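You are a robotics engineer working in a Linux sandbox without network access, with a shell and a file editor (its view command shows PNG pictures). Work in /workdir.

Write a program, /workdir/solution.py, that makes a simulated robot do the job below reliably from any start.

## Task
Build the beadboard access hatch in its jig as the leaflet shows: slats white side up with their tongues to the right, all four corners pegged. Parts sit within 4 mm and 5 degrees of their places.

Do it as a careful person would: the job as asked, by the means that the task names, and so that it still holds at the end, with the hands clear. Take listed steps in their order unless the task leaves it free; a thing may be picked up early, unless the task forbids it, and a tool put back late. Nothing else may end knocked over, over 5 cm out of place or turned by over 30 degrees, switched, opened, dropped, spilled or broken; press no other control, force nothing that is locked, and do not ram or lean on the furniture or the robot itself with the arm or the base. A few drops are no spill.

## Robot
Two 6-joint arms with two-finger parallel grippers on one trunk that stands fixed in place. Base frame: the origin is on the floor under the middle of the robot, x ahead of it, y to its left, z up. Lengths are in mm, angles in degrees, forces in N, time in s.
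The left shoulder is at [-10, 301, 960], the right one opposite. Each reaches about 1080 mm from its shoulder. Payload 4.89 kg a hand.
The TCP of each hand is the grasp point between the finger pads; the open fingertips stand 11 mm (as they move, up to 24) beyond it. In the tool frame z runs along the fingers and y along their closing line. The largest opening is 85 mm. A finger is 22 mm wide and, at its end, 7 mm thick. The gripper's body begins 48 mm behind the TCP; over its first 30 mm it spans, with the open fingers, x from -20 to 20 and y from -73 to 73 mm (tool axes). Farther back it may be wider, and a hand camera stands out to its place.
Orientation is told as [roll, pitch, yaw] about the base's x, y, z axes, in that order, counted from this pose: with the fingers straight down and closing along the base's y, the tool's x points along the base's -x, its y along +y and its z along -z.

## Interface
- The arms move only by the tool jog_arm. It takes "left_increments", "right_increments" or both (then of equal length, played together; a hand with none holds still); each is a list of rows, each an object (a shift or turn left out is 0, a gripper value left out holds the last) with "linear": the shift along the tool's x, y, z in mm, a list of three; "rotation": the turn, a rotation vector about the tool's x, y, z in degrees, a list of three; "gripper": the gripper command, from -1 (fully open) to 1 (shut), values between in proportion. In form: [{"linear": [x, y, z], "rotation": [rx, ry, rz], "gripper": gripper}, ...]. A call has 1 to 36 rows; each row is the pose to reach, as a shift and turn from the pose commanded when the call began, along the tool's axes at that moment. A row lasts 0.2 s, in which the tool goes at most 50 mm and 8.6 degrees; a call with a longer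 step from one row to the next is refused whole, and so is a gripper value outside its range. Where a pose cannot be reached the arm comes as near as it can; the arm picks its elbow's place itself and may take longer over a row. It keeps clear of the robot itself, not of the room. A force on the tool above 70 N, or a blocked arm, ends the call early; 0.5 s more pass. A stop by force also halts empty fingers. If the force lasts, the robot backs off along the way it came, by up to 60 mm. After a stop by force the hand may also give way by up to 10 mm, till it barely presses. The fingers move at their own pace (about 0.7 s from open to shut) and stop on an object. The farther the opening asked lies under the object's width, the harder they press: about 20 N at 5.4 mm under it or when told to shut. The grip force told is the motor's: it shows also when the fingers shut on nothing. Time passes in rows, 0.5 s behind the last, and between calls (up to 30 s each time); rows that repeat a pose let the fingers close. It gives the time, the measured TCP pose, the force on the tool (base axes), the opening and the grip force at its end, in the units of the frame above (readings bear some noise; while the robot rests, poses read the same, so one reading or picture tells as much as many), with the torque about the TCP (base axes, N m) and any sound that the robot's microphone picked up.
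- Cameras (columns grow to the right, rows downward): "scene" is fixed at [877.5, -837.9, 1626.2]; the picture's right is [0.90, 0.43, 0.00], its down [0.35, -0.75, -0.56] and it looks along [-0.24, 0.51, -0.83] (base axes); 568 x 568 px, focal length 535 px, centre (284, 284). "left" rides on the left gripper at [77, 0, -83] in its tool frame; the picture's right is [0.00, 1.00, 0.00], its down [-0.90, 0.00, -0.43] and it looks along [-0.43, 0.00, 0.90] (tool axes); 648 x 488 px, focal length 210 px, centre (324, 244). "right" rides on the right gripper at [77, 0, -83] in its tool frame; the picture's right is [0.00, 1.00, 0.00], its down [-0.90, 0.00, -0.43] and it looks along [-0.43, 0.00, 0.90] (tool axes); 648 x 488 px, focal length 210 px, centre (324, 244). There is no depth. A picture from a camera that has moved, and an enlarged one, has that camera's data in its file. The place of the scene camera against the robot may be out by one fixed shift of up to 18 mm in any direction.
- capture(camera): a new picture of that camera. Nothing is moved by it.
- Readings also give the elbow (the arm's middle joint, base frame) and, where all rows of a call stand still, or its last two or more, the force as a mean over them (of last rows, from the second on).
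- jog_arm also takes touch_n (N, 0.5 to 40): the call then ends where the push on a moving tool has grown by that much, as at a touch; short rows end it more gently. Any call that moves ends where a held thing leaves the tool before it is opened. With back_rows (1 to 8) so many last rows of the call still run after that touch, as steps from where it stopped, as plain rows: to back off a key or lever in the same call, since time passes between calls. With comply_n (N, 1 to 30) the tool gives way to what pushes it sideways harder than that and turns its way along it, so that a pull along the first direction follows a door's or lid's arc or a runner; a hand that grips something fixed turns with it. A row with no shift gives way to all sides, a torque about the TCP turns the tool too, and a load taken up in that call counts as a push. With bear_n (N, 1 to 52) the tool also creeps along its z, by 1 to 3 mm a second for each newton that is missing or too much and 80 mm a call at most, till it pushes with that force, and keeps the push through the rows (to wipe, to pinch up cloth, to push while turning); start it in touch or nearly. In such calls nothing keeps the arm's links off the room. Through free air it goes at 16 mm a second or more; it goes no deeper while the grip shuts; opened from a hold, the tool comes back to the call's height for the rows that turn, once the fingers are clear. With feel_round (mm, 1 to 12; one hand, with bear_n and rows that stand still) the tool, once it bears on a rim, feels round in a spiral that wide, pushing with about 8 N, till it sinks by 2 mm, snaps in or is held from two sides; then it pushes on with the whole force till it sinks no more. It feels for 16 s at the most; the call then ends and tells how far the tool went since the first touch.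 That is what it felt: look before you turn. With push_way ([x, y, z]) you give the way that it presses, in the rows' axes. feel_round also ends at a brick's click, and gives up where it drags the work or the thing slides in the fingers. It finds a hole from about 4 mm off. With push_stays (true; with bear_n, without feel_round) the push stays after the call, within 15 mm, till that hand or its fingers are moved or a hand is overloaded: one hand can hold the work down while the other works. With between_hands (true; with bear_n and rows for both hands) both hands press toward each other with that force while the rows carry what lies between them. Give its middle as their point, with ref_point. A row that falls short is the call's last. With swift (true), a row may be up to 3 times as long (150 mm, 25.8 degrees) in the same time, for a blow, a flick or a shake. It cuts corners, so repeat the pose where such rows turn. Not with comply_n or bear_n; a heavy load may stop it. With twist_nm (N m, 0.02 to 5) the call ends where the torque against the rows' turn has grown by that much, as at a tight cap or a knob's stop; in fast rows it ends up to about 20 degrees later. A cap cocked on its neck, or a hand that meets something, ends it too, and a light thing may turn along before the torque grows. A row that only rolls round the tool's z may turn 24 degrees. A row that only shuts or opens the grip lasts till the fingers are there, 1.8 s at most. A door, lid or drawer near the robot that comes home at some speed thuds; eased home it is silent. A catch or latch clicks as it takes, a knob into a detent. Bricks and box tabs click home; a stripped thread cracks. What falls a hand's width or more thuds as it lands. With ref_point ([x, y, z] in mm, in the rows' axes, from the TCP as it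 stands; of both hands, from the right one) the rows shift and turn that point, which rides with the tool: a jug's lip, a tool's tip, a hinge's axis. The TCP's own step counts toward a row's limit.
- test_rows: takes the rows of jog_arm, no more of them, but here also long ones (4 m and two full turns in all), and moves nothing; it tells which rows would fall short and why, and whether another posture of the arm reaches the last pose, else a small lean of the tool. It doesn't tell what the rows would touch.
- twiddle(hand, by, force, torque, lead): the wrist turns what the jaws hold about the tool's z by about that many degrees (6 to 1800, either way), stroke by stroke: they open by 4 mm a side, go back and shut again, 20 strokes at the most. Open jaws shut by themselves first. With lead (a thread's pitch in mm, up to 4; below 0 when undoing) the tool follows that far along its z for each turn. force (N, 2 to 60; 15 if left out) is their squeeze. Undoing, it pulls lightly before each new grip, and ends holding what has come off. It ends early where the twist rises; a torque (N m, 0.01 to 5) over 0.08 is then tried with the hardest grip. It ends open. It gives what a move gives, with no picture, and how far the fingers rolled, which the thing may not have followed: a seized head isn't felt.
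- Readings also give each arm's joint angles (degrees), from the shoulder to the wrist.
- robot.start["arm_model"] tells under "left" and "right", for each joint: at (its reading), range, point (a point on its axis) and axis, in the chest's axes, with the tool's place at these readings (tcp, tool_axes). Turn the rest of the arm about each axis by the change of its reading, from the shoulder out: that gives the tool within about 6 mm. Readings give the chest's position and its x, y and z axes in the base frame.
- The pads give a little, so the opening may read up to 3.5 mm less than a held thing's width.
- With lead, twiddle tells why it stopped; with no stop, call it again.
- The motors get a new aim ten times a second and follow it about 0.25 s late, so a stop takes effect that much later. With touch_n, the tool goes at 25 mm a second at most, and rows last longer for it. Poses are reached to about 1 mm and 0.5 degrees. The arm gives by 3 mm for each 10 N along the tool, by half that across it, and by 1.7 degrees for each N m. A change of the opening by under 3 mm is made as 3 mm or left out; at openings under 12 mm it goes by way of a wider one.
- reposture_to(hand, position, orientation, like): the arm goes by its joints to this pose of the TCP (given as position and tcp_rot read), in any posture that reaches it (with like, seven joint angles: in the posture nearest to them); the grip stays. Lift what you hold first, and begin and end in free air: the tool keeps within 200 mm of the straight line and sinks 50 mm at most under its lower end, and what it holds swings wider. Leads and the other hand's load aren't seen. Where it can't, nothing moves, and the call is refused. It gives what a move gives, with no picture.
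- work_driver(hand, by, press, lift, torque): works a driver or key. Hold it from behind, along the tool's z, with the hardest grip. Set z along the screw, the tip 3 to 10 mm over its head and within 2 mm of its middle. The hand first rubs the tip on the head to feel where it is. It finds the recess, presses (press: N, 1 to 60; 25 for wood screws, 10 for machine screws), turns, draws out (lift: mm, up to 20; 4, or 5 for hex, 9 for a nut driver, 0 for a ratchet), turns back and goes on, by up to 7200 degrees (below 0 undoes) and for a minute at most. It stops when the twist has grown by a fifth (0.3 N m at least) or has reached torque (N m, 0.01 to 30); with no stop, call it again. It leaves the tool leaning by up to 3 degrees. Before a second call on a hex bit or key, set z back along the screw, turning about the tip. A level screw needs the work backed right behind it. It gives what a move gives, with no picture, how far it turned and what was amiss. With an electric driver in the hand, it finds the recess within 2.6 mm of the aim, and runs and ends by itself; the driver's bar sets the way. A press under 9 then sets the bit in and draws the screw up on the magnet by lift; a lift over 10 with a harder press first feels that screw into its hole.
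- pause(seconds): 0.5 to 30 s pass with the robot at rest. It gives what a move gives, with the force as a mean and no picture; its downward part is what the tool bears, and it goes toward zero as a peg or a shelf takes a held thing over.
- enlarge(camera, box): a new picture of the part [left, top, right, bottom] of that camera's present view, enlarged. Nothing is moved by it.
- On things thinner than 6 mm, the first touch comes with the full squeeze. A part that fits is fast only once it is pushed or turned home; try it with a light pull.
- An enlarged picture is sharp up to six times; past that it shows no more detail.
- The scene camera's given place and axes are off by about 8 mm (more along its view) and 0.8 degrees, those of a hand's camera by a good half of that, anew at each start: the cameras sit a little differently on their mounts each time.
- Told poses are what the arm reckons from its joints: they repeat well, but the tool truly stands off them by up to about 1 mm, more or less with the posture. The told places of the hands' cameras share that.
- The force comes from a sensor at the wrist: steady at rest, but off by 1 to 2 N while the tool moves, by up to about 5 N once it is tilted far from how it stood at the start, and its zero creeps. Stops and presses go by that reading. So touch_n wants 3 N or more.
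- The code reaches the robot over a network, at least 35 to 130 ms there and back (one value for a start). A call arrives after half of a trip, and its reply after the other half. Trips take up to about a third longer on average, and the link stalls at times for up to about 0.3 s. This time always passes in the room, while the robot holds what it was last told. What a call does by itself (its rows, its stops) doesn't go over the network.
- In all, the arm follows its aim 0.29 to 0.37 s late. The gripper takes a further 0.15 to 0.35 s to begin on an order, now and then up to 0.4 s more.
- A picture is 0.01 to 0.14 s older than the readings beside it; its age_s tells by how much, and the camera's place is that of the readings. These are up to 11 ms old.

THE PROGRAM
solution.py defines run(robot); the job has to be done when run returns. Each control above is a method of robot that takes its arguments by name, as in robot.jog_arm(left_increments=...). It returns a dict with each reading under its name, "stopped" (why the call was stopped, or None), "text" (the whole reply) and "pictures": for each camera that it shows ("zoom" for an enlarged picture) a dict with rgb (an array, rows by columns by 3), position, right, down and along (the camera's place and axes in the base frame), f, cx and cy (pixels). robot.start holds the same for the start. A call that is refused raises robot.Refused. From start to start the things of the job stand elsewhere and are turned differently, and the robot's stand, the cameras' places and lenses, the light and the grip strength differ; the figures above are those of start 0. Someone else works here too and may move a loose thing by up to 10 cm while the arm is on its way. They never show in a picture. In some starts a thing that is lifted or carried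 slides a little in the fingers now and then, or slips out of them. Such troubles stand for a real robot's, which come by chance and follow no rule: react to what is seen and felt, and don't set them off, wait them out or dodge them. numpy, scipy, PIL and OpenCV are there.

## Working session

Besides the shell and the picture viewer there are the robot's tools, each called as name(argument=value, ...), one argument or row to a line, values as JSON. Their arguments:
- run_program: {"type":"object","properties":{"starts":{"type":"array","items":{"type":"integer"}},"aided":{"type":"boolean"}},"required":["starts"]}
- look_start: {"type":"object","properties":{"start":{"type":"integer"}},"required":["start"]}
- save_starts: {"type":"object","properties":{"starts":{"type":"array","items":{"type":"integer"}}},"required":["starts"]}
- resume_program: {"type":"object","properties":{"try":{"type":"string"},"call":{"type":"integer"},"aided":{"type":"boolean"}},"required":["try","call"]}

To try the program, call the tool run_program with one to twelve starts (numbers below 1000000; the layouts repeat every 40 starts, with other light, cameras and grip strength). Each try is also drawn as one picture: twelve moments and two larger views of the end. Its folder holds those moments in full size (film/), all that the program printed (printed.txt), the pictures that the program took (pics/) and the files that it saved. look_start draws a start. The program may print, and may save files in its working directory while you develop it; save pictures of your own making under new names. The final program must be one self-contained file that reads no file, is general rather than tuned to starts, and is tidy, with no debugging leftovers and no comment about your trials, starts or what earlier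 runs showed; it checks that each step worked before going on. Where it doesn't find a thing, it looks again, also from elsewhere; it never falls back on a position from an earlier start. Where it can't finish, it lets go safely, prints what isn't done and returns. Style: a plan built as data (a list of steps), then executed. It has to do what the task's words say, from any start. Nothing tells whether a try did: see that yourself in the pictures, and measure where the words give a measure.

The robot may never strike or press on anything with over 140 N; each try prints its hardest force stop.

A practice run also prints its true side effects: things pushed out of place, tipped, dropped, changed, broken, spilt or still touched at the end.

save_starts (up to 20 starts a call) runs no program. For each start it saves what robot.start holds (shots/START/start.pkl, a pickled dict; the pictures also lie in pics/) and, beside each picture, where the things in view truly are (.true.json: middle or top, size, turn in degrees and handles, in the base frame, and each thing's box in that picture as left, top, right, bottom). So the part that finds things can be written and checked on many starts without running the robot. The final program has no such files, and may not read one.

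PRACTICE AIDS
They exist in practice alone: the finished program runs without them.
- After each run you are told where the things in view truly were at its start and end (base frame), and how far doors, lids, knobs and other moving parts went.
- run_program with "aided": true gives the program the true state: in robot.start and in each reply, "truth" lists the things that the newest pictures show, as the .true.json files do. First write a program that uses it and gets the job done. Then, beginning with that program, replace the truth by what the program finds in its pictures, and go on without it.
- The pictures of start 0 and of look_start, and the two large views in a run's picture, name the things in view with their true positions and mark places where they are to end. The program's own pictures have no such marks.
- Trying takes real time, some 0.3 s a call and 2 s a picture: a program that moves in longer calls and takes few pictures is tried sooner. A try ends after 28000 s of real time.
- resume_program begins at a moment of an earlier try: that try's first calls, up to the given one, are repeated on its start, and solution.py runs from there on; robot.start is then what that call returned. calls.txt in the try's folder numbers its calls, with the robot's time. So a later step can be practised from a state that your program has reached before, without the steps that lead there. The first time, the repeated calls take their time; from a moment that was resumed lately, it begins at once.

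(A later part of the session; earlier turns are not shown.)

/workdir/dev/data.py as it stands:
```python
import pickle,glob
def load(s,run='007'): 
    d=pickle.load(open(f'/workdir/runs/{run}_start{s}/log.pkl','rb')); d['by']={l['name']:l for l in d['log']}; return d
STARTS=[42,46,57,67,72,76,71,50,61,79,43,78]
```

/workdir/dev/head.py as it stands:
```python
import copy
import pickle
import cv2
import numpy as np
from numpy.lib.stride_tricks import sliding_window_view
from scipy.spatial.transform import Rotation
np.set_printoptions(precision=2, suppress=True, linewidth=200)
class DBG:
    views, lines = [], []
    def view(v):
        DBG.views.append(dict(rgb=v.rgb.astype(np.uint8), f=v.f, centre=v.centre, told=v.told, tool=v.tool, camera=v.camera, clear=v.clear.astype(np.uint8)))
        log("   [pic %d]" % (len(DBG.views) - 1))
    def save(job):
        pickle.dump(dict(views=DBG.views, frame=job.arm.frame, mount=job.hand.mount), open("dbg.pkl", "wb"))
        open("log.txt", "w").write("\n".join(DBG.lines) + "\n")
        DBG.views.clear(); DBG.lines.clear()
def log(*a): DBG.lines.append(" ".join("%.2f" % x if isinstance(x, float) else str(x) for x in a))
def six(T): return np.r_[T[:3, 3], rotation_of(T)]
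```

```bash
cd /workdir && cat src/e_hand.py src/f_job.py
```

```text
# ---------------------------------------------------------------- seeing and handling

CARRY = 66.0     # the TCP's height on its way; what it holds then clears the hatch and the pegs
SHUT = 0.0
BAR_VIEWS = [hand_at(-150, -20, 280), hand_at(-260, -20, 260, 180), hand_at(-180, -100, 200), hand_at(-180, 60, 200),
             hand_at(120, -40, 260)]
SLAT_VIEWS = [hand_at(310, -30, 190, 180, 25), hand_at(290, -140, 150, 180, 25), hand_at(310, 40, 150, 180, 25),
              hand_at(120, -40, 260, 180)]


PEG_VIEWS = [hand_at(170, -130, 190, 90), hand_at(-10, -50, 190, 90), hand_at(330, -60, 190, 90),
             hand_at(150, 60, 230, 90), hand_at(-180, -60, 220, 90)]


def on_bench(x, y):
    return within(x, y, (-450, 640), (-260, 175)) & ~within(x, y, (290, 640), (145, 175))


def hand_points(gap):
    """Points on the fingers, gripper, camera and wrist, in the tool's frame."""
    tip, half = tip_length(gap), gap / 2
    fingers = [box_corners(np.linspace(-11, 11, 5), side * np.array([half, half + 7.3 + 0.1 * up]), (tip - up,))
               for side in (-1, 1) for up in (0, 4, 9, 16, 26)]
    knuckles = box_corners((-14, 0, 14), np.linspace(-half - 27, half + 27, 8), (tip - 38,))
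    body = box_corners((-38, 0, 38), (-62, -30, 0, 30, 62), (-65, -110))
    camera = CAMERA_ON_TOOL + box_corners((-24, 0, 24), (-24, 0, 24), (-24, 12))
    wrist = box_corners((-60, 0, 60), (-60, 0, 60), (-190, -280))
    return np.vstack([*fingers, knuckles, body, camera, wrist])


def block_of(xs, ys, zs, pose=np.eye(4)):
    """An obstacle: a box, as the pose of its middle and its half sizes."""
    return pose @ shift(*np.mean([xs, ys, zs], 1)), np.diff([xs, ys, zs])[:, 0] / 2


FIXTURES = [
    block_of((-900, 900), (-900, 900), (-99, BENCH)),
    block_of((-18, BASE_END), (-BASE_Y, BASE_Y), (-99, 0)),
    block_of((-18, FENCE_END), (-BASE_Y, BASE_Y), (-99, FENCE_TOP)),
    block_of((0, 250), (-110, 110), (-99, 24)),
    block_of((-260, 300), (0, 200), (0, 330), shift(0, 137, BENCH) @ turn(x=-33)),  # the leaflet, at its nearest
]


def clearance(tool, gap, obstacles):
    """The least distance between the hand and the obstacles; below zero they meet."""
    points = apply(tool, hand_points(gap))
    least = np.inf
    for pose, half in obstacles:
        beyond = np.abs((points - pose[:3, 3]) @ pose[:3, :3]) - half
        least = min(least, (np.linalg.norm(beyond.clip(0), axis=1) + beyond.max(1).clip(None, 0)).min())
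    return least


def head_grips(pose):
    """Ways to hold a peg's head so that it can then be set upright into a hole, as (tool pose, drawback)."""
    head, axis = pose[:3, 3], pose[:3, 2]
    tilt = np.degrees(np.arccos(axis[2]))
    if tilt < 9:
        return [(hand_at(*head, yaw) @ shift(z=3.0 - tip_length(15)), abs(yaw - 90) / 300) for yaw in range(-45, 181, 15)]
    grips = []
    for yaw, sign in ((0, 1), (180, -1)):
        yaw += np.degrees(np.arctan2(axis[1], axis[0]))
        for lean in range(-30, 56, 3):
            angle = abs(tilt - sign * lean)
            for aside in (0.0, 3.0, 6.0) if angle < 43 else ():
                depth = 3.0 + angle / 40
                tool = hand_at(*head, yaw, lean) @ shift(np.sign(lean) * aside, 0, depth - tip_length(15))
                grips.append((tool, angle / 40 + aside / 5 + abs(lean) / 100))
    return grips


class Hand:
    """The working arm with its camera: looks, takes, carries and lets go."""

    def __init__(self, robot):
        self.robot, self.arm = robot, Arm(robot, "right")
        self.mount = np.eye(4)
        self.load = self.lens = self.floor_red = None

    def picture(self):
        picture = self.robot.capture(camera="right")["pictures"]["right"]
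        view = View(picture, self.arm.pose, self.arm.gap, self.arm.frame, self.mount)
        self.lens = view, inverse(view.tool) @ view.camera
        DBG.view(view)
        return view

    def close_up(self, point, radius):
        """An enlarged picture of what lies within a radius of the point."""
        view, seat = self.lens
        camera = self.arm.pose @ seat
        height, width = view.clear.shape
        half = np.clip(radius * view.f / apply(inverse(camera), point)[2], height / 12, height / 2)
        half = np.array([half * width / height, half])
        middle = np.clip(view.project(point, camera), half, [width, height] - half)
        box = [int(round(v)) for v in (*middle - half, *middle + half)]
        picture = self.robot.enlarge(camera="right", box=box)["pictures"]["zoom"]
        view = View(picture, self.arm.pose, self.arm.gap, self.arm.frame, self.mount)
        DBG.view(view)
        return view

    def travel(self, target, gap=None, pace=45.0):
        """Goes up, over and down to the target, and turns only well in front of the leaflet."""
        here = self.arm.aim
        way = []
        distance, angle = apart(here, target)
        if angle > 10 or np.linalg.norm((target - here)[:2, 3]) > 15:
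            way = [at_height(T, max(T[2, 3], CARRY)) for T in (here, target)]
        if angle > 30:
            way[1:1] = [shift(y=min(0, 10 - T[1, 3])) @ T for T in way]
        way = [T for T, after in zip(way, way[1:] + [target]) if max(apart(T, after)) > 0.5]
        self.arm.fly(*way, target, gap=gap, pace=pace)

    def look(self, pose, gap=None):
        self.travel(pose, gap)
        return self.picture()

    def find_jig(self):
        """Finds the jig, and with it how the camera sits; from then on the arm works in the jig's frame."""
        arm = self.arm
        arm.fly(at_height(arm.aim, max(1060.0, arm.aim[2, 3])))
        for x, y, yaw in ((620, -200, 0), (700, -350, 45), (560, -120, 90), (720, -260, 0)):
            arm.fly(hand_at(x, y, 1060, yaw))
            jig = jig_in(self.picture(), 752.0)
            if jig is not None:
                break
        else:
            raise Trouble("the jig was not found")
        arm.work_in(jig)
        poses = hand_at(140, 0, 150), hand_at(125, -60, 120, -90, 25), hand_at(50, 0, 120, 180, 25), hand_at(125, 30, 130, 90)
        views = [self.look(pose, 85) for pose in poses]

        def calibrate(pose, height_spread, reaches):
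            for view in views:
                view.camera = view.told
            numbers, support = fit(JIG, views, lambda n: pose @ shift(*n[:3]) @ turn(z=n[3]),
                                   (20, 20, height_spread, 3, 6, 6, 6, 1, 1, 1), reaches, lambda n: nudge(n[4:]))
            if support < 0.6:
                raise Trouble("the jig's edges were not clear")
            log("calib", numbers, support)
            return pose @ shift(*numbers[:3]) @ turn(z=numbers[3]), nudge(numbers[4:])

        jig, self.mount = calibrate(np.eye(4), 10, (14, 8, 4, 3, 2, 1.5))
        on_plate = jig @ hand_at(150, 0, PLATE_TOP + tip_length(SHUT), 90)
        self.travel(raised(on_plate, 8), SHUT)
        if not arm.touches(raised(on_plate, -6), pace=1.5):
            raise Trouble("the jig's plate was not felt")
        log("plate felt", arm.pose[2, 3] - on_plate[2, 3], arm.force)
        jig = raised(jig, arm.pose[2, 3] - on_plate[2, 3])
        arm.fly(raised(arm.aim, 40))
        jig, self.mount = calibrate(jig, 0.1, (10, 6, 4, 3, 2, 1.5))
        self.floor_red = floor_redness(views, jig)
        arm.work_in(jig)

    def in_hand(self, view, shape, held):
        """How the board sits in the fingers now."""
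        pose, support = refine(shape.outline, [view], view.tool @ held, (8, 1, 3, 1.5, 6, 1), (9, 5, 3, 2, 1.5))
        log("  in hand", six(inverse(view.tool @ held) @ pose), round(support, 2), "gap", self.arm.gap)
        if support < 0.6:
            raise Trouble(f"the {shape.name} is not in the fingers as it should be")
        return inverse(view.tool) @ pose

    def take_board(self, shape, pose, yaw, lean=0.0):
        """Takes a board by its long edges; gives its pose in the tool's frame."""
        arm, width = self.arm, shape.size[1]
        grip = self.grip_on(shape, yaw, lean)
        for _ in range(3):
            view = self.look(raised(pose @ grip, 52), width + 12)
            found, seen, support, marked = read_board(view, [shape], pose, (8, 5, 5, 6, 6, 5), (9, 5, 3, 2, 1.5))
            log("  hover", six(inverse(pose) @ seen), round(support, 2), round(marked, 2), "z %.1f slope %.1f" % (seen[2, 3], slope(seen)))
            if support < 0.66 or marked < shape.least_mark or apart(pose, seen)[1] > 90:
                raise Trouble(f"the {shape.name} is no longer where it was seen")
            distance, angle = apart(pose, seen)
            pose = levelled(seen) if slope(seen) < 2.5 else seen
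            if distance < 8 and angle < 8:
                break
        tool = pose @ grip
        arm.fly(raised(tool, shape.size[2] - shape.grip_height + 5), gap=width + 9)
        if arm.touches(tool, 5.0, 3.0):
            arm.move(raised(arm.aim, 30))
            raise Trouble(f"the fingers met something beside the {shape.name}")
        arm.open_to(width - 12)
        log("  grip", arm.gap, arm.squeeze, arm.force, six(inverse(tool) @ arm.pose))
        if abs(arm.gap - width + 1) > 3.5:
            arm.open_to(width + 9)
            raise Trouble(f"the fingers did not get the {shape.name}")
        held = inverse(arm.pose) @ pose
        self.load = shape
        arm.fly(raised(arm.aim, 30), pace=20.0)
        return self.in_hand(self.picture(), shape, held)

    @staticmethod
    def grip_on(shape, yaw, lean=0.0):
        """The tool's pose on a board, with the lowest corner of the fingers at the board's grip height."""
        tip = shift(z=-tip_length(shape.size[1]))
        return hand_at(0, 0, shape.grip_height + 9 * np.sin(np.radians(lean)), yaw, lean) @ tip

    def let_go(self, gap):
        self.arm.open_to(gap)
        self.load = None
        self.arm.move(raised(self.arm.aim, 25))

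    def push(self, start, way, force):
        """Pushes with the shut fingers, their tips coming down at `start`; gives where the tips stop."""
        arm = self.arm
        tool = raised(start, tip_length(SHUT))
        self.travel(at_height(tool, 54), SHUT)
        if arm.touches(tool, 5.0, 4.0):
            arm.move(at_height(arm.aim, 54))
            raise Trouble("the fingers met something on their way down")
        met = arm.touches(shift(*way) @ tool, force)
        end = arm.pose[:3, 3].copy()
        log("  push", met, end, arm.force, arm.stopped)
        back = shift(*-4 * np.divide(way, np.linalg.norm(way))) @ arm.aim
        arm.move(back, at_height(back, CARRY))
        return end

    def find_peg(self, near):
        """The pose of the peg near this point, from two close views."""
        yaw = 90 if near[1] < 20 else 0
        over = hand_at(near[0], near[1], CARRY, yaw)
        views = []
        for pose in (over @ shift(x=-CAMERA_ON_TOOL[0]), over):
            self.travel(pose, 60)
            views.append(self.close_up(near, 38))
        pose = read_peg(views, near, self.floor_red)
        if pose is None:
            raise Trouble("the peg is no longer where it was seen")
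        return pose

    def take_peg(self, pose, tool, gap):
        """Shuts the fingers on a peg at this tool pose and lifts it; gives its pose in the tool's frame."""
        arm = self.arm
        self.travel(raised(tool, 22), gap)
        if arm.touches(tool, 4.0) and arm.pose[2, 3] > tool[2, 3] + 1.5:
            arm.move(raised(arm.aim, 25))
            raise Trouble("the fingers met something beside the peg")
        arm.open_to(SHUT)
        log("  peg grip", arm.gap, arm.squeeze, arm.force, six(inverse(tool) @ arm.pose))
        if arm.gap < 4:
            arm.open_to(gap)
            arm.move(raised(arm.aim, 25))
            raise Trouble("the fingers did not get the peg")
        held = inverse(arm.pose) @ pose
        self.load = PEG
        arm.fly(raised(arm.aim, 34), pace=15.0)
        return held

    def peg_in_hand(self, view, held, height_spread=1.5):
        """How the peg sits in the fingers now."""
        across, axis = np.array([0.0, 1.0, 0.0]), held[:3, 2] * [1, 0, 1]
        start = shift(held[0, 3], 0, held[2, 3])
        start[:3, :3] = np.transpose([np.cross(across, axis), across * np.linalg.norm(axis), axis]) / np.linalg.norm(axis)
        pose, support = refine(PEG, [view], view.tool @ start, (1.5, 0.7, height_spread, 1.5, 6, 0), (5, 4, 3, 2, 1.2))
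        log("  peg in hand", six(inverse(view.tool @ start) @ pose), round(support, 2), self.arm.gap)
        if support < 0.5:
            raise Trouble("the peg is not in the fingers as it should be")
        return inverse(view.tool) @ pose
# ---------------------------------------------------------------- the job

class Job:
    def __init__(self, robot):
        self.robot, self.hand = robot, Hand(robot)
        self.arm = self.hand.arm
        self.placed, self.vacated, self.pegged, self.block = [], [], [], None

    def get_ready(self):
        other = Arm(self.robot, "left")
        other.fly(at_height(other.aim, max(1100.0, other.aim[2, 3])), hand_at(300, 520, 1150))
        self.hand.find_jig()

    def loose(self, shape):
        """The loose boards of this shape."""
        shapes, views = ([SLAT], SLAT_VIEWS) if shape is SLAT else ([STILE, RAIL], BAR_VIEWS)
        for pose in views:
            view = self.hand.look(pose, 85).without(kind.box(at) for kind, at in self.placed)
            found = [at for kind, at in boards_in(view, shapes, on_bench) if kind is shape]
            if found:
                return sorted(found, key=lambda at: at[1, 3])
        raise Trouble(f"no loose {shape.name} was found")

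    def fetch(self, shape, yaw):
        hand = self.hand
        pose = self.loose(shape)[0]
        log(shape.name, "at", pose[:3, 3], heading(pose))
        lean = next((lean for lean in range(0, 51, 5)
                     if all(self.arm.reaches(raised(pose @ hand.grip_on(shape, yaw, lean), z)) for z in (0, 55))), None)
        if lean is None:
            raise Trouble(f"the {shape.name} is out of reach")
        if lean:
            held = hand.take_board(shape, pose, yaw, lean)
            pose = self.vacated[-1]
            hand.travel(raised(pose @ inverse(held), 20))
            held = hand.in_hand(hand.picture(), shape, held)
            self.arm.touches(raised(pose @ inverse(held), -6), 3.0)
            log("  set down", (self.arm.pose @ held)[2, 3] - pose[2, 3])
            hand.let_go(shape.size[1] + 9)
        elif slope(pose) < 3:
            self.vacated.append(levelled(pose))
        return hand.take_board(shape, pose, yaw)

    def bring(self, shape, target, yaw):
        """Fetches a board and holds it over the target; gives its pose in the tool's frame."""
        hand = self.hand
        held = self.fetch(shape, (yaw - heading(target)) % 360)
        hand.travel(at_height(target, 28) @ inverse(held))
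        view = hand.picture()
        held = hand.in_hand(view, shape, held)
        boxes = [kind.box(at, 1.0) for kind, at in self.placed] + [shape.box(view.tool @ held, 1.0)]
        jig, support = refine(JIG, [view.without(boxes)], np.eye(4), (1, 1, 0.3, 0, 0, 0.5), (3, 2, 1.5))
        log("  jig here", six(jig), round(support, 2))
        return held

    def lower(self, target, held, above, force=10.0):
        arm = self.arm
        for dx, dy in ((0, 0), (0, 0.9), (0, -0.9), (0.9, 0), (-0.9, 0)):
            tool = shift(dx, dy) @ target @ inverse(held)
            arm.move(raised(tool, above))
            arm.touches(raised(tool, -6), force)
            at = arm.pose @ held
            log("  lowered", dx, dy, six(inverse(shift(*target[:3, 3])) @ at @ turn(z=-heading(target))), arm.force, arm.moment)
            if at[2, 3] < target[2, 3] + 1.5:
                return
        raise Trouble("the part does not go down into its place")

    def slide(self, held, way, force):
        arm = self.arm
        met = arm.touches(shift(*way) @ arm.aim, force)
        at = arm.pose @ held
        log("  slid", way, met, at[:3, 3], round(heading(at), 2), arm.force, arm.moment)
        return at[:3, 3]

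    def check(self, shape, target, pose):
        view = self.hand.look(pose, 85)
        at, support = refine(shape.outline, [view.without(kind.box(at) for kind, at in self.placed)], target,
                             (3, 3, 0, 0, 0, 1), (5, 3, 2, 1.5))
        log("  check", at[:3, 3] - target[:3, 3], round(heading(inverse(target) @ at), 2), round(support, 2))
        self.placed.append((shape, target))

    def lay_stile(self):
        target = shift(22.5) @ turn(z=90)
        held = self.bring(STILE, shift(0.6) @ target, 90)
        self.lower(shift(0.6) @ target, held, 13)
        self.arm.move(raised(self.arm.aim, 1))
        self.slide(held, (-6, 0, 0), 5)
        self.hand.let_go(54)
        self.check(STILE, target, hand_at(30, 40, 110, 90))

    def slide_rail(self, side):
        target = shift(125, side * 87.5) @ turn(z=90 - 90 * side)
        start = shift(31, -0.6 * side) @ target
        held = self.bring(RAIL, start, 0)
        self.lower(start, held, 13)
        self.arm.move(raised(self.arm.aim, 0.3))
        for way in ((0, 6 * side, 0), (-42, 0, 0)):
            at = self.slide(held, way, 8)
        self.hand.let_go(54)
        self.check(RAIL, target, hand_at(200, side * 40 + 20, 110, 90))

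    def slide_slat(self, number):
        target = shift(60.5 + 42 * number, 0, PLATE_TOP) @ turn(z=90)
        start = shift(238.5 - target[0, 3]) @ target
        held = self.bring(SLAT, start, 90)
        tool = start @ inverse(held)
        self.lower(raised(start, -PLATE_TOP), held, 20, 5.0)
        level = raised(self.arm.pose, PLATE_TOP)
        for dz in (0, -0.7, 0.7):
            self.arm.move(at_height(self.arm.aim, level[2, 3] + dz))
            log("  level", self.arm.pose[2, 3] - level[2, 3], self.arm.force)
            here = self.arm.aim
            at = self.slide(held, (target[0, 3] + 18 - 238.5, 0, 0), 10)
            if at[0] < 215:
                break
            self.arm.move(here)
        else:
            raise Trouble("slat stuck")
        self.hand.let_go(53)
        self.hand.push(hand_at(at[0] + 23.5 + 13, 0, 8.5, 90), (target[0, 3] - at[0] - 20, 0, 0), 12)
        self.check(SLAT, target, hand_at(target[0, 3] + 10, 30, 100, 90))

    def slide_stile(self):
        target = shift(227.5) @ turn(z=-90)
        start = shift(30) @ target
        held = self.bring(STILE, start, 90)
        self.lower(start, held, 20)
        self.arm.move(raised(self.arm.aim, 0.3))
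        at = self.slide(held, (-19, 0, 0), 10)
        self.hand.let_go(52)
        self.hand.push(hand_at(at[0] + 22.5 + 16, 0, 6, 90), (227.5 - at[0] - 24, 0, 0), 20)
        self.placed = []
        self.check(STILE, target, hand_at(220, 40, 110, 90))

    def loose_pegs(self):
        """Rough places of the loose pegs in the first view that shows any."""
        for pose in PEG_VIEWS:
            view = self.hand.look(pose, 85)
            places = [view.on_level(pixel, 8.0) for _, pixel in peg_patches(view, self.hand.floor_red)]
            bare = view.without(box_corners((-13, 13), (-13, 13), (-12, 20)) + place for place in places)
            if self.block is None:
                self.block = next((at for _, at in boards_in(bare, [BLOCK], lambda x, y: within(x, y, (0, 250), (-250, -135)))), None)
                log("  block", self.block if self.block is None else six(self.block))
            places = [p for p in places if on_bench(*p[:2]) and not any(
                np.linalg.norm(view.project(top) - view.project(p)) < 12 for top in self.pegged)]
            if places:
                return sorted(places, key=lambda p: np.linalg.norm(p - view.camera[:3, 3]))
        raise Trouble("no loose peg was found")

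    def peg_corner(self, x, y):
        hand, arm = self.hand, self.arm
        places = self.loose_pegs()
        log("  pegs", np.array(places)[:, :2].round().tolist())
        pose = hand.find_peg(places[0])
        obstacles = FIXTURES + [block_of((-11, 11), (-11, 11), (-20, 16), shift(*p)) for p in places[1:]]
        if self.block is not None:
            obstacles.append(block_of((-85, 85), (-15, 15), (-20, 17), at_height(levelled(self.block), BENCH)))
        options = [(min(clearance(tool, gap, obstacles), 3.0) - drawback + gap / 20, tool, gap)
                   for tool, drawback in head_grips(pose) for gap in (21, 27)]
        merit, tool, gap = max(options, key=lambda o: o[0])
        log("  grip plan", merit, clearance(tool, gap, obstacles), gap, six(tool @ FINGERS_DOWN))
        if slope(pose) < 9:
            pose = shift(*pose[:3, 3])
        held = hand.take_peg(pose, tool, gap)
        hole = np.array([x, y, 24.0])
        miss = 1.5
        for attempt in range(4):
            tool = upright(held, hole + [0, 0, 8], 90)
            hand.travel(tool) if attempt == 0 else arm.fly(tool)
            view = hand.close_up(hole + [0, 0, 14], 30)
            held = hand.peg_in_hand(view, held, miss)
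            peg = view.tool @ held
            found, support = refine(HOLE, [view.without([apply(peg, PEG.shank), apply(peg, PEG.head)])], shift(*hole), (2, 2, 0, 0, 0, 0), (3, 3, 2, 1.2))
            log("  hole", found[:3, 3] - hole, support)
            hole = found[:3, 3]
            tool = upright(held, hole, 90)
            arm.move(raised(tool, 2.5))
            log("  at", apply(arm.pose @ held, [0, 0, PEG.tip]) - hole, (arm.pose @ held)[:3, 2])
            deepest = min(22.0, apply(tool, hand_points(15))[:, 2].min() - 25.5)
            arm.touches(raised(tool, -deepest), 12.0, 1.5)
            tip = apply(arm.pose @ held, [0, 0, PEG.tip]) - hole
            log("  sunk", tip, deepest, arm.force, arm.stopped)
            if tip[2] < -4:
                break
            held, miss = held @ shift(z=-tip[2]), 0.3
        else:
            raise Trouble("the peg does not go into its hole")
        hand.let_go(24)
        top = hand_at(hole[0], hole[1], 36 + tip_length(SHUT), 90)
        hand.travel(raised(top, 26 + tip[2]), SHUT)
        arm.touches(raised(top, -14), 25.0, 1.5)
        log("  pressed", arm.pose[2, 3] - top[2, 3], arm.force, arm.stopped)
        arm.move(raised(arm.aim, 25))
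        self.pegged.append(hole + [0, 0, 8])


def upright(held, tip, yaw):
    """The tool's pose, at this yaw, that holds the peg upright with its tip at a point."""
    axis = FINGERS_DOWN[:3, :3] @ held[:3, 2]
    righting = np.cross(axis, [0, 0, 1])
    righting *= np.degrees(np.arccos(axis[2].clip(-1, 1))) / (np.linalg.norm(righting) + 1e-9)
    tool = turn(z=yaw) @ turn(*righting) @ FINGERS_DOWN
    return shift(*tip - apply(tool @ held, [0, 0, PEG.tip])) @ tool


PLAN = [
    ("find the jig", Job.get_ready, {}),
    ("lay the left stile", Job.lay_stile, {}),
    ("slide in the near rail", Job.slide_rail, {"side": -1}),
    ("slide in the far rail", Job.slide_rail, {"side": 1}),
    *[(f"slide in slat {n + 1}", Job.slide_slat, {"number": n}) for n in range(4)],
    ("slide on the right stile", Job.slide_stile, {}),
    *[(f"peg corner {x} {y}", Job.peg_corner, {"x": x, "y": y}) for y in (91.5, -91.5) for x in (32.0, 218.0)],
]


def run(robot):
    job = Job(robot)
    try:
        for title, step, details in PLAN:
            log("==", title)
            step(job, **details)
    except Trouble as trouble:
        print("Not done:", trouble)
    finally:
        DBG.save(job)
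```

View /workdir/start0/pics/000_scene.png

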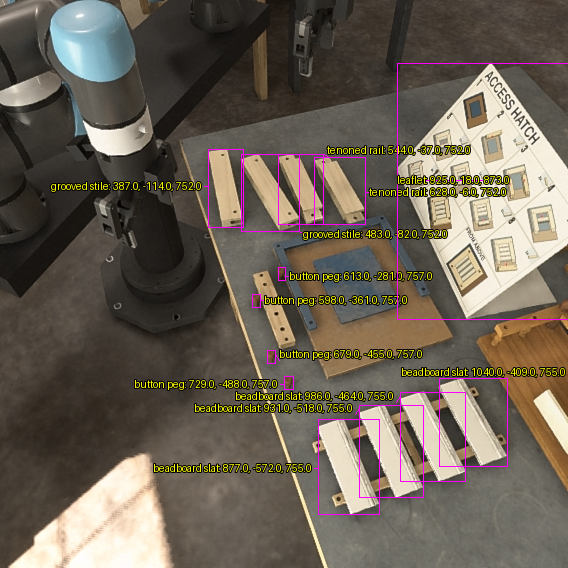

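```bash
cd /workdir && cat dev/env.py dev/show.py dev/lay.py dev/truth.py; ls runs runs/011*; grep -v '\[pic' runs/011*/log.txt | cut -c1-200 | tail -60
```

```text
import sys,glob,time; sys.path.insert(0,'/workdir/dev')
from data import *
for f in ['/workdir/dev/head.py']+sorted(glob.glob('/workdir/src/[a-z]_*.py')): exec(compile(open(f).read(),f,'exec'))
np.set_printoptions(precision=2,suppress=True,linewidth=200)
def draw(view,items,scale=2,show_mask=True):
    im=view.rgb.copy()
    if show_mask: im[view.clear<0.5]=im[view.clear<0.5]*0.6+[50,0,50]
    im=cv2.resize(im.clip(0,255).astype(np.uint8),None,fx=scale,fy=scale,interpolation=cv2.INTER_CUBIC)
    for o,pose,*c in items:
        p=o.facing(view,pose,1)[0] if hasattr(o,'facing') else o
        for q in view.project(apply(pose,p)): cv2.circle(im,tuple(np.round((q*scale-0.5).clip(-999,9999)*16).astype(int).tolist()),16,c[0] if c else (255,0,0),-1,cv2.LINE_AA,4)
    return im
def save(ims,cols=2,path='/tmp/m.png'):
    ims=list(ims)
    while len(ims)%cols: ims.append(np.zeros_like(ims[0]))
    cv2.imwrite(path,np.vstack([np.hstack(ims[k:k+cols]) for k in range(0,len(ims),cols)])[...,::-1])
def calibrated(s):
    d=load(s); l=d['by']['survey']; v=View(l['pic'],l['tool'],85)
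    J=jig_in(v,752)
    mk=lambda n,J,m=np.eye(4): View(d['by'][n]['pic'],inverse(J)@d['by'][n]['tool'],85,J,m)
    V=[mk(n,J) for n in ['cal0','cal1','cal2','cal3']]
    x,sup=fit(JIG,V,lambda x:shift(*x[:3])@turn(z=x[3]),[20,20,10,3,6,6,6,1,1,1],[14,8,4,3,2,1.5],mount=lambda x:nudge(x[4:]))
    J=J@shift(*x[:3])@turn(z=x[3])
    return d,J,x,sup,{n:mk(n,J,nudge(x[4:])) for n in d['by']}
def views(run):
    d=pickle.load(open(glob.glob(f'/workdir/runs/{run}*/dbg.pkl')[0],'rb')); out=[]
    for e in d['views']:
        v=View.__new__(View); v.__dict__.update(e); v.rgb=v.rgb.astype(np.float32); v.light=v.rgb**GAMMA; v.clear=v.clear.astype(np.float32); out.append(v)
    return out
def small(im,f): return cv2.resize(im,None,fx=f,fy=f,interpolation=cv2.INTER_AREA)
from env import *
V=views(sys.argv[1]); cols=int(sys.argv[2])
save([draw(V[int(k)],[],1,show_mask=len(sys.argv[1])<99) for k in sys.argv[3:]],cols)
import sys; sys.path.insert(0,'/workdir/dev')
from truth import *
def stand(s):
    S=[uv(t['centre']) for t in things(s) if 'slat' in t['name'] and t['centre'][2]==755 and t['yaw']==45]
    du=round((np.median([s[0] for s in S])-975)/50)*50
    dv=min(range(-150,151,50),key=lambda d:sum(min(min(abs(s[1]-265-77.1*k-d) for k in range(4)),6) for s in S))
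    return du,dv
def tojig(p,du,dv):
    u,v=uv(p); return u-525.3-du,v-420.3-dv,p[2]-752
if __name__=='__main__':
  for s in range(40):
    du,dv=stand(s); T=things(s)
    sl=sorted([(round(np.hypot(t['centre'][0]-60,t['centre'][1]+420)),*np.round(tojig(t['centre'],du,dv)).astype(int).tolist(),int(t['tilt'])) for t in T if 'slat' in t['name']])
    lf=[t for t in T if t['name']=='leaflet'][0]
    print(s,du,dv,' '.join('%d(%d,%d,t%d)'%(a[0],a[1],a[2],a[4]) for a in sl),'| leaf',np.round(tojig(lf['centre'],du,dv))[:2],lf['yaw']+45)
import json,pickle,numpy as np
def things(s):
    T={}
    for c in ['scene','left','right']:
        for t in json.load(open(f'/workdir/shots/{s}/pics/000_{c}.true.json'))['things']:
            T[(t['name'],tuple(t['centre']))]=t
    return list(T.values())
def start(s): return pickle.load(open(f'/workdir/shots/{s}/start.pkl','rb'))
def uv(p):
    return (p[0]-p[1])/2**.5,(p[0]+p[1])/2**.5
runs:
003_start1
004_start1
005_start1
006_start1
007_start42
007_start43
007_start46
007_start50
007_start57
007_start61
007_start67
007_start71
007_start72
007_start76
007_start78
007_start79
008_start1
009_start8
010_start8
011_start8

runs/011_start8:
calls.txt
dbg.pkl
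film
film.png
log.txt
pics
printed.txt
solution.py
  in hand [-0.42 -0.66 -0.28  0.08  0.24  0.12] 0.95 gap 47.20
  in hand [ 0.07 -0.33  0.25  0.01  0.01 -0.05] 1.00 gap 47.20
  jig here [-0.24 -0.01  0.03 -0.   -0.    0.04] 0.87
  lowered 0 0 [-0.45  0.31 -0.37 -0.15  0.09  0.3 ] [ 0.07 -0.78  1.3 ] [0.07 0.04 0.02]
  level 0.20 [ 0.42 -0.42 -0.9 ]
  slid (np.float64(-118.0), 0, 0) False [120.25   0.07   6.53] 90.30 [ 0.71 -0.14  0.1 ] [0.03 0.14 0.01]
  push True [131.58   0.11  33.22] [ 0.49 -0.5   0.1 ] stopped in row 17 (right hand): the force on the tool changed by as much as was asked; the commanded pose now lies on the row's line, as far alon
  check [0.02 0.   0.  ] 0.06 1.00
== slide in slat 3
slat at [449.2   -1.31  -0.33] 179.94
  hover [-0.56 -0.07 -1.93  0.75  1.02  0.05] 1.00 0.25 z -2.3 slope 0.8
  grip 47.20 33.20 [ 0.01 -0.77  0.43] [ 0.09  0.07 -0.18 -0.11 -0.2   0.1 ]
  in hand [ 0.21  0.29  0.04 -0.03  0.21 -0.03] 1.00 gap 47.20
  in hand [-0.21  0.01  0.25 -0.01  0.08 -0.16] 0.98 gap 47.20
  set down -1.68
  hover [-0.6  -0.03 -1.67  0.35  0.56 -0.04] 1.00 0.24 z -2.0 slope 0.7
  grip 47.20 32.70 [ 0.08 -0.63  0.2 ] [ 0.34 -0.7   0.21  0.3  -0.   -0.09]
  in hand [-0.44 -0.57 -0.48  0.1   0.05 -0.04] 0.90 gap 47.20
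  in hand [ 0.01 -0.3   0.35  0.04  0.08 -0.05] 0.98 gap 47.20
  jig here [-0.38  0.19  0.02 -0.   -0.    0.01] 0.87
  lowered 0 0 [ 0.24 -0.01 -0.19 -0.13 -0.06  0.3 ] [0.   0.14 0.4 ] [-0.01  0.    0.  ]
  level -0.20 [ 0.49 -0.35 -0.7 ]
  slid (np.float64(-76.0), 0, 0) False [162.55  -0.34   6.81] 89.80 [ 0.49 -0.21 -0.4 ] [0.02 0.09 0.  ]
  push True [174.21   0.17  33.22] [ 1.63 -0.64  0.  ] stopped in row 18 (right hand): the force on the tool changed by as much as was asked; the commanded pose now lies on the row's line, as far alon
  check [0.42 0.   0.  ] 0.02 1.00
== slide in slat 4
slat at [449.24  74.62  -0.64] -179.93
  hover [-0.63 -1.25 -1.96  0.78  0.18 -0.12] 0.99 0.3 z -2.6 slope 0.9
  grip 47.20 33.10 [ 0.72 -1.8   0.92] [ 0.08 -0.15 -0.08  0.07  0.    0.07]
  in hand [ 0.36 -0.11  0.59  0.01  0.75  0.29] 1.00 gap 47.20
  in hand [ 0.    0.07  0.13  0.01 -0.15  0.06] 1.00 gap 47.20
  set down -1.70
  hover [-0.97 -0.56 -1.65  0.05  0.4   0.12] 0.99 0.25 z -1.9 slope 0.4
  grip 47.20 32.40 [ 0.09 -0.3   0.34] [ 0.18 -0.24 -0.07  0.    0.4  -0.22]
  in hand [-0.   -0.06 -0.33  0.02  0.13  0.29] 0.93 gap 47.20
  in hand [-0.01 -0.39  0.11  0.03  0.18 -0.01] 1.00 gap 47.20
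  jig here [-0.23 -0.   -0.01  0.    0.    0.02] 0.88
  lowered 0 0 [ 0.1   0.04 -0.16 -0.11 -0.05 -0.06] [ 0.14 -0.71  1.2 ] [-0.06  0.09  0.01]
  level -0.20 [ 0.28 -0.28 -0.8 ]
  slid (np.float64(-34.0), 0, 0) False [204.98   0.38   6.74] 89.94 [ 0.42 -0.57 -0.7 ] [0.08 0.09 0.02]
  push True [216.5   -0.27  33.62] [ 1.34 -0.07  0.5 ] stopped in row 18 (right hand): the force on the tool changed by as much as was asked; the commanded pose now lies on the row's line, as far alon
  check [0.6 0.  0. ] 0.02 1.00
== slide on the right stile
stile at [-172.67  -99.7   -10.85] -174.55
  hover [ 0.27 -0.22 -1.41 -1.27  0.3   0.09] 1.00 0.85 z -12.3 slope 0.7
  grip 44.80 32.70 [ 0.16 -0.51  0.26] [ 0.38 -0.53  0.06  0.1  -0.1   0.06]
  in hand [ 0.35  0.37 -0.18 -0.06  0.23 -0.01] 1.00 gap 44.80
  in hand [ 0.    0.23 -0.04  0.08 -0.02 -0.03] 0.97 gap 44.80
  jig here [ 0.09 -0.06 -0.    0.    0.    0.07] 0.71
  lowered 0 0 [-0.14  1.02 -0.08  0.2  -0.11  0.  ] [-0.07  0.07  0.6 ] [ 0.1  -0.03  0.  ]
  slid (-19, 0, 0) True [242.89   0.44  -0.37] -91.40 [ 0.78 -0.21 -1.2 ] [ 0.05 -0.01 -0.05]
  push True [272.86  -0.5   30.82] [ 2.4  -0.28 -0.7 ] stopped in row 10 (right hand): the force on the tool changed by as much as was asked; the commanded pose now lies on the row's line, as far alon
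  check [-0.86  1.28  0.  ] 0.19 0.29
== peg corner 32.0 91.5
  block [ 124.98 -173.62  -11.45   -0.94   -1.1   179.87]
  pegs [[174.0, -198.0], [105.0, -202.0], [205.0, -152.0], [296.0, -145.0]]
  peg read [ 173.78 -199.2    14.65] axis [0.   0.01 1.  ] overlap 0.93
  grip plan 4.35 7.29 27 [ 173.78 -199.2    36.15    0.      0.     90.  ]
  peg grip 14.80 32.60 [ 0.24 -0.42  0.25] [ 0.04  0.48  0.33 -0.3  -0.1  -0.18]
  peg in hand [-0.  0.  0.  0. -0. -0.] 0.00 14.80
```

View /workdir/runs/011_start8/film.png

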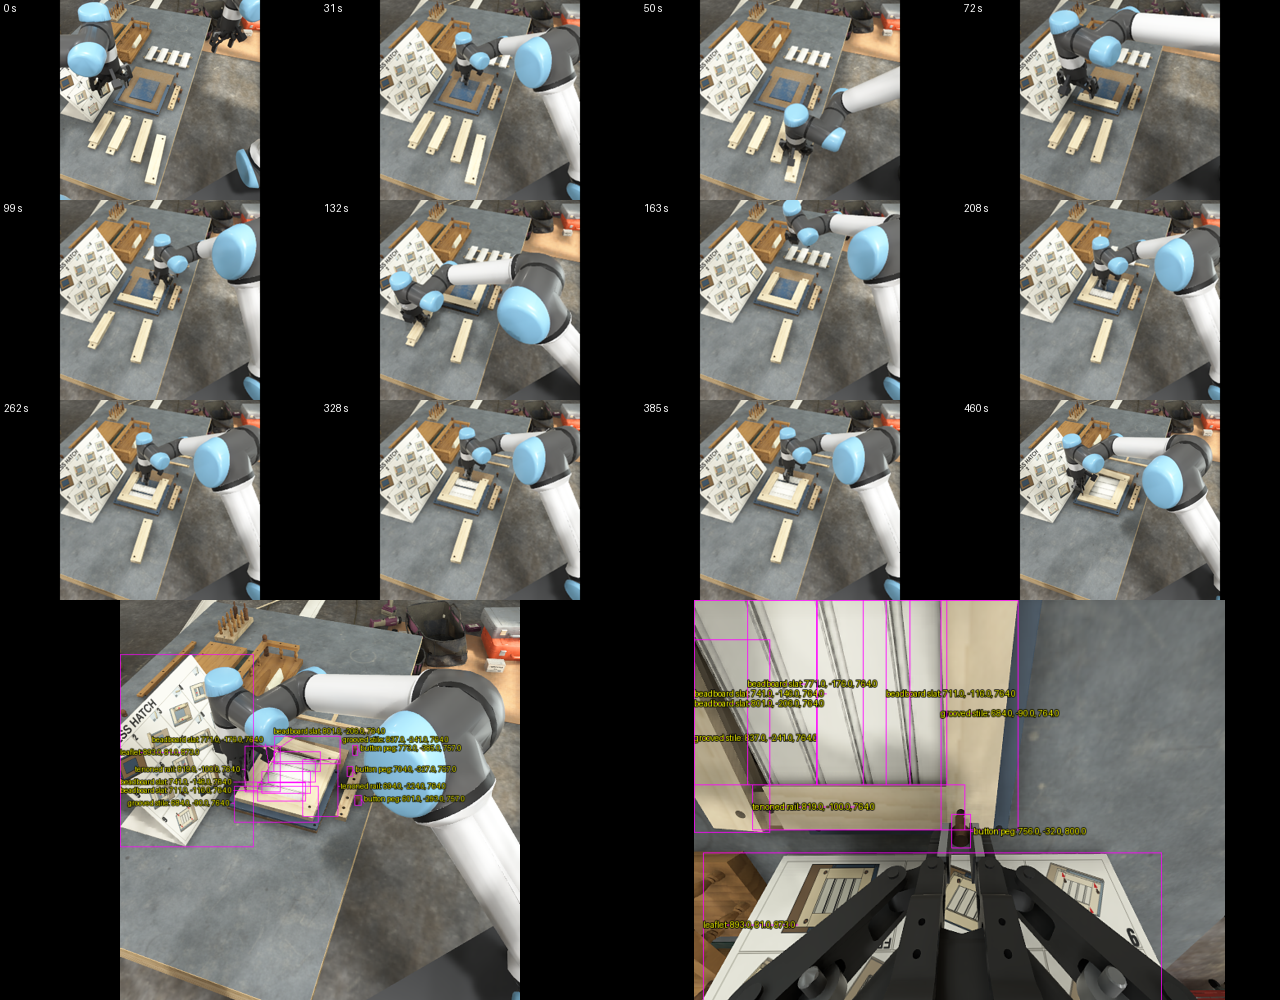

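```bash
cd /workdir && grep -v '\[pic' runs/011*/log.txt | cut -c1-170 | head -52; cat runs/011*/printed.txt | head -40
```

```text
== find the jig
calib [-1.88 -2.74  1.69  0.1  -0.86 -2.85 -2.99 -0.2   0.08 -0.1 ] 0.98
plate felt 0.48 [ 0.28 -0.28  0.8 ]
calib [-0.07  0.08 -0.02 -0.06 -0.86 -2.66 -3.42 -0.18  0.07 -0.04] 0.98
== lay the left stile
stile at [-236.36 -189.76  -11.13] 5.66
  hover [-0.85  0.46 -1.02  2.1   0.09 -0.  ] 1.00 0.77 z -12.2 slope 0.1
  grip 44.80 33.30 [0.05 0.01 0.3 ] [-0.06 -0.13 -0.26 -0.2   0.3  -0.12]
  in hand [ 0.21 -0.17 -0.05  0.17 -0.14 -0.13] 1.00 gap 44.80
  in hand [-0.14 -0.07 -0.06 -0.09 -0.01  0.06] 1.00 gap 44.80
  jig here [-0.82  0.28  0.13  0.   -0.    0.01] 0.93
  lowered 0 0 [ 0.28 -0.08  4.71 -0.25  0.27 -0.02] [-0.07 -0.35 -0.6 ] [0.16 0.05 0.03]
  lowered 0 0.90 [-0.8   1.   -0.39  0.25  0.07 -0.01] [-0.14 -0.42  3.1 ] [-0.28  0.05  0.03]
  slid (-6, 0, 0) True [21.73  1.07  0.21] 89.79 [ 1.13 -0.57 -0.7 ] [ 0.06 -0.06 -0.08]
  check [-0.51  1.19 -0.  ] 0.01 1.00
== slide in the near rail
rail at [-177.73   12.02  -11.85] 0.83
  hover [-0.72  0.34 -0.64 -0.39 -0.59 -0.02] 0.98 0.83 z -12.5 slope 0.4
  grip 44.80 32.80 [ 0.05 -0.04  0.17] [0.04 0.26 0.43 0.1  0.   0.02]
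  in hand [-0.34 -0.37 -0.06  0.16  0.09  0.03] 1.00 gap 44.80
  in hand [-0.45  0.09 -5.34 -0.24  0.8  -0.07] 1.00 gap 44.80
  jig here [-0.1  -0.82 -0.1  -0.   -0.    0.09] 1.00
  lowered 0 0 [ 0.14 -0.1   0.31 -0.02 -0.39  0.06] [-0.   -0.28  1.8 ] [-0.07  0.14  0.03]
  slid (0, -6, 0) True [156.85 -87.93   0.71] 179.95 [-0.14  0.85 -0.8 ] [-0.   -0.04 -0.01]
  slid (-42, 0, 0) True [124.46 -88.06   0.81] 179.96 [ 2.05 -0.21 -1.2 ] [ 0.04 -0.04  0.02]
  check [-0.63 -0.52 -0.  ] -0.03 1.00
== slide in the far rail
rail at [-178.85  110.44  -11.97] -179.10
  hover [ 0.23 -0.23 -0.64  0.32  0.51 -0.17] 0.98 0.86 z -12.6 slope 0.4
  grip 44.80 32.30 [-0.03 -0.45  0.32] [-0.65  0.21 -0.09  0.1  -0.   -0.16]
  in hand [ 0.16  0.    0.07 -0.29 -0.05  0.03] 1.00 gap 44.80
  in hand [ 0.42 -0.18  0.31 -0.12 -0.18 -0.07] 1.00 gap 44.80
  jig here [0. 0. 0. 0. 0. 0.] 0.00
  lowered 0 0 [ 0.08 -0.15 -0.23 -0.21 -0.23  0.08] [-0.71  0.    1.  ] [-0.03 -0.13  0.  ]
  slid (0, 6, 0) True [155.93  87.88  -0.13] -0.12 [ 0.42 -1.84  0.1 ] [ 0.01 -0.06 -0.07]
  slid (-42, 0, 0) True [121.27  87.76  -0.03] -0.12 [ 1.27 -0.   -1.1 ] [ 0.05 -0.09 -0.08]
  check [-0.71  0.43  0.  ] 0.15 1.00
== slide in slat 1
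slat at [ 449.3  -154.44   -0.89] 179.72
  hover [-0.55  0.92 -1.29 -1.21  0.94  0.31] 1.00 0.27 z -2.2 slope 0.5
  grip 47.20 32.20 [-0.27 -0.06  0.29] [ 0.17 -0.4  -0.49 -0.2   0.1  -0.25]
  in hand [-0.48 -0.18 -0.07  0.02  0.26  0.05] 1.00 gap 47.20
  in hand [ 0.01 -0.16  0.04 -0.01  0.02  0.03] 1.00 gap 47.20
  jig here [-0.51  0.   -0.02  0.    0.    0.02] 0.84
  lowered 0 0 [-0.16  0.06 -0.79 -0.28  0.21  0.01] [0.  0.  0.7] [-0.01 -0.01  0.01]
  level 0.20 [-0.   -0.14 -0.9 ]
  slid (np.float64(-160.0), 0, 0) False [80.81  0.13  6.81] 89.81 [ 5.66  1.55 -0.2 ] [-0.01  0.01 -0.1 ]
  push True [89.22  0.2  34.02] [ 0.49  0.07 -0.3 ] stopped in row 19 (right hand): the force on the tool changed by as much as was asked; the commanded pose now lies on 
  check [-0.24 -0.   -0.  ] 0.02 1.00
== slide in slat 2
slat at [449.16 -77.87  -0.29] 179.84
  hover [-0.69  0.53 -1.85 -0.8   0.45  0.19] 1.00 0.26 z -2.1 slope 0.4
Not done: the peg is not in the fingers as it should be
```

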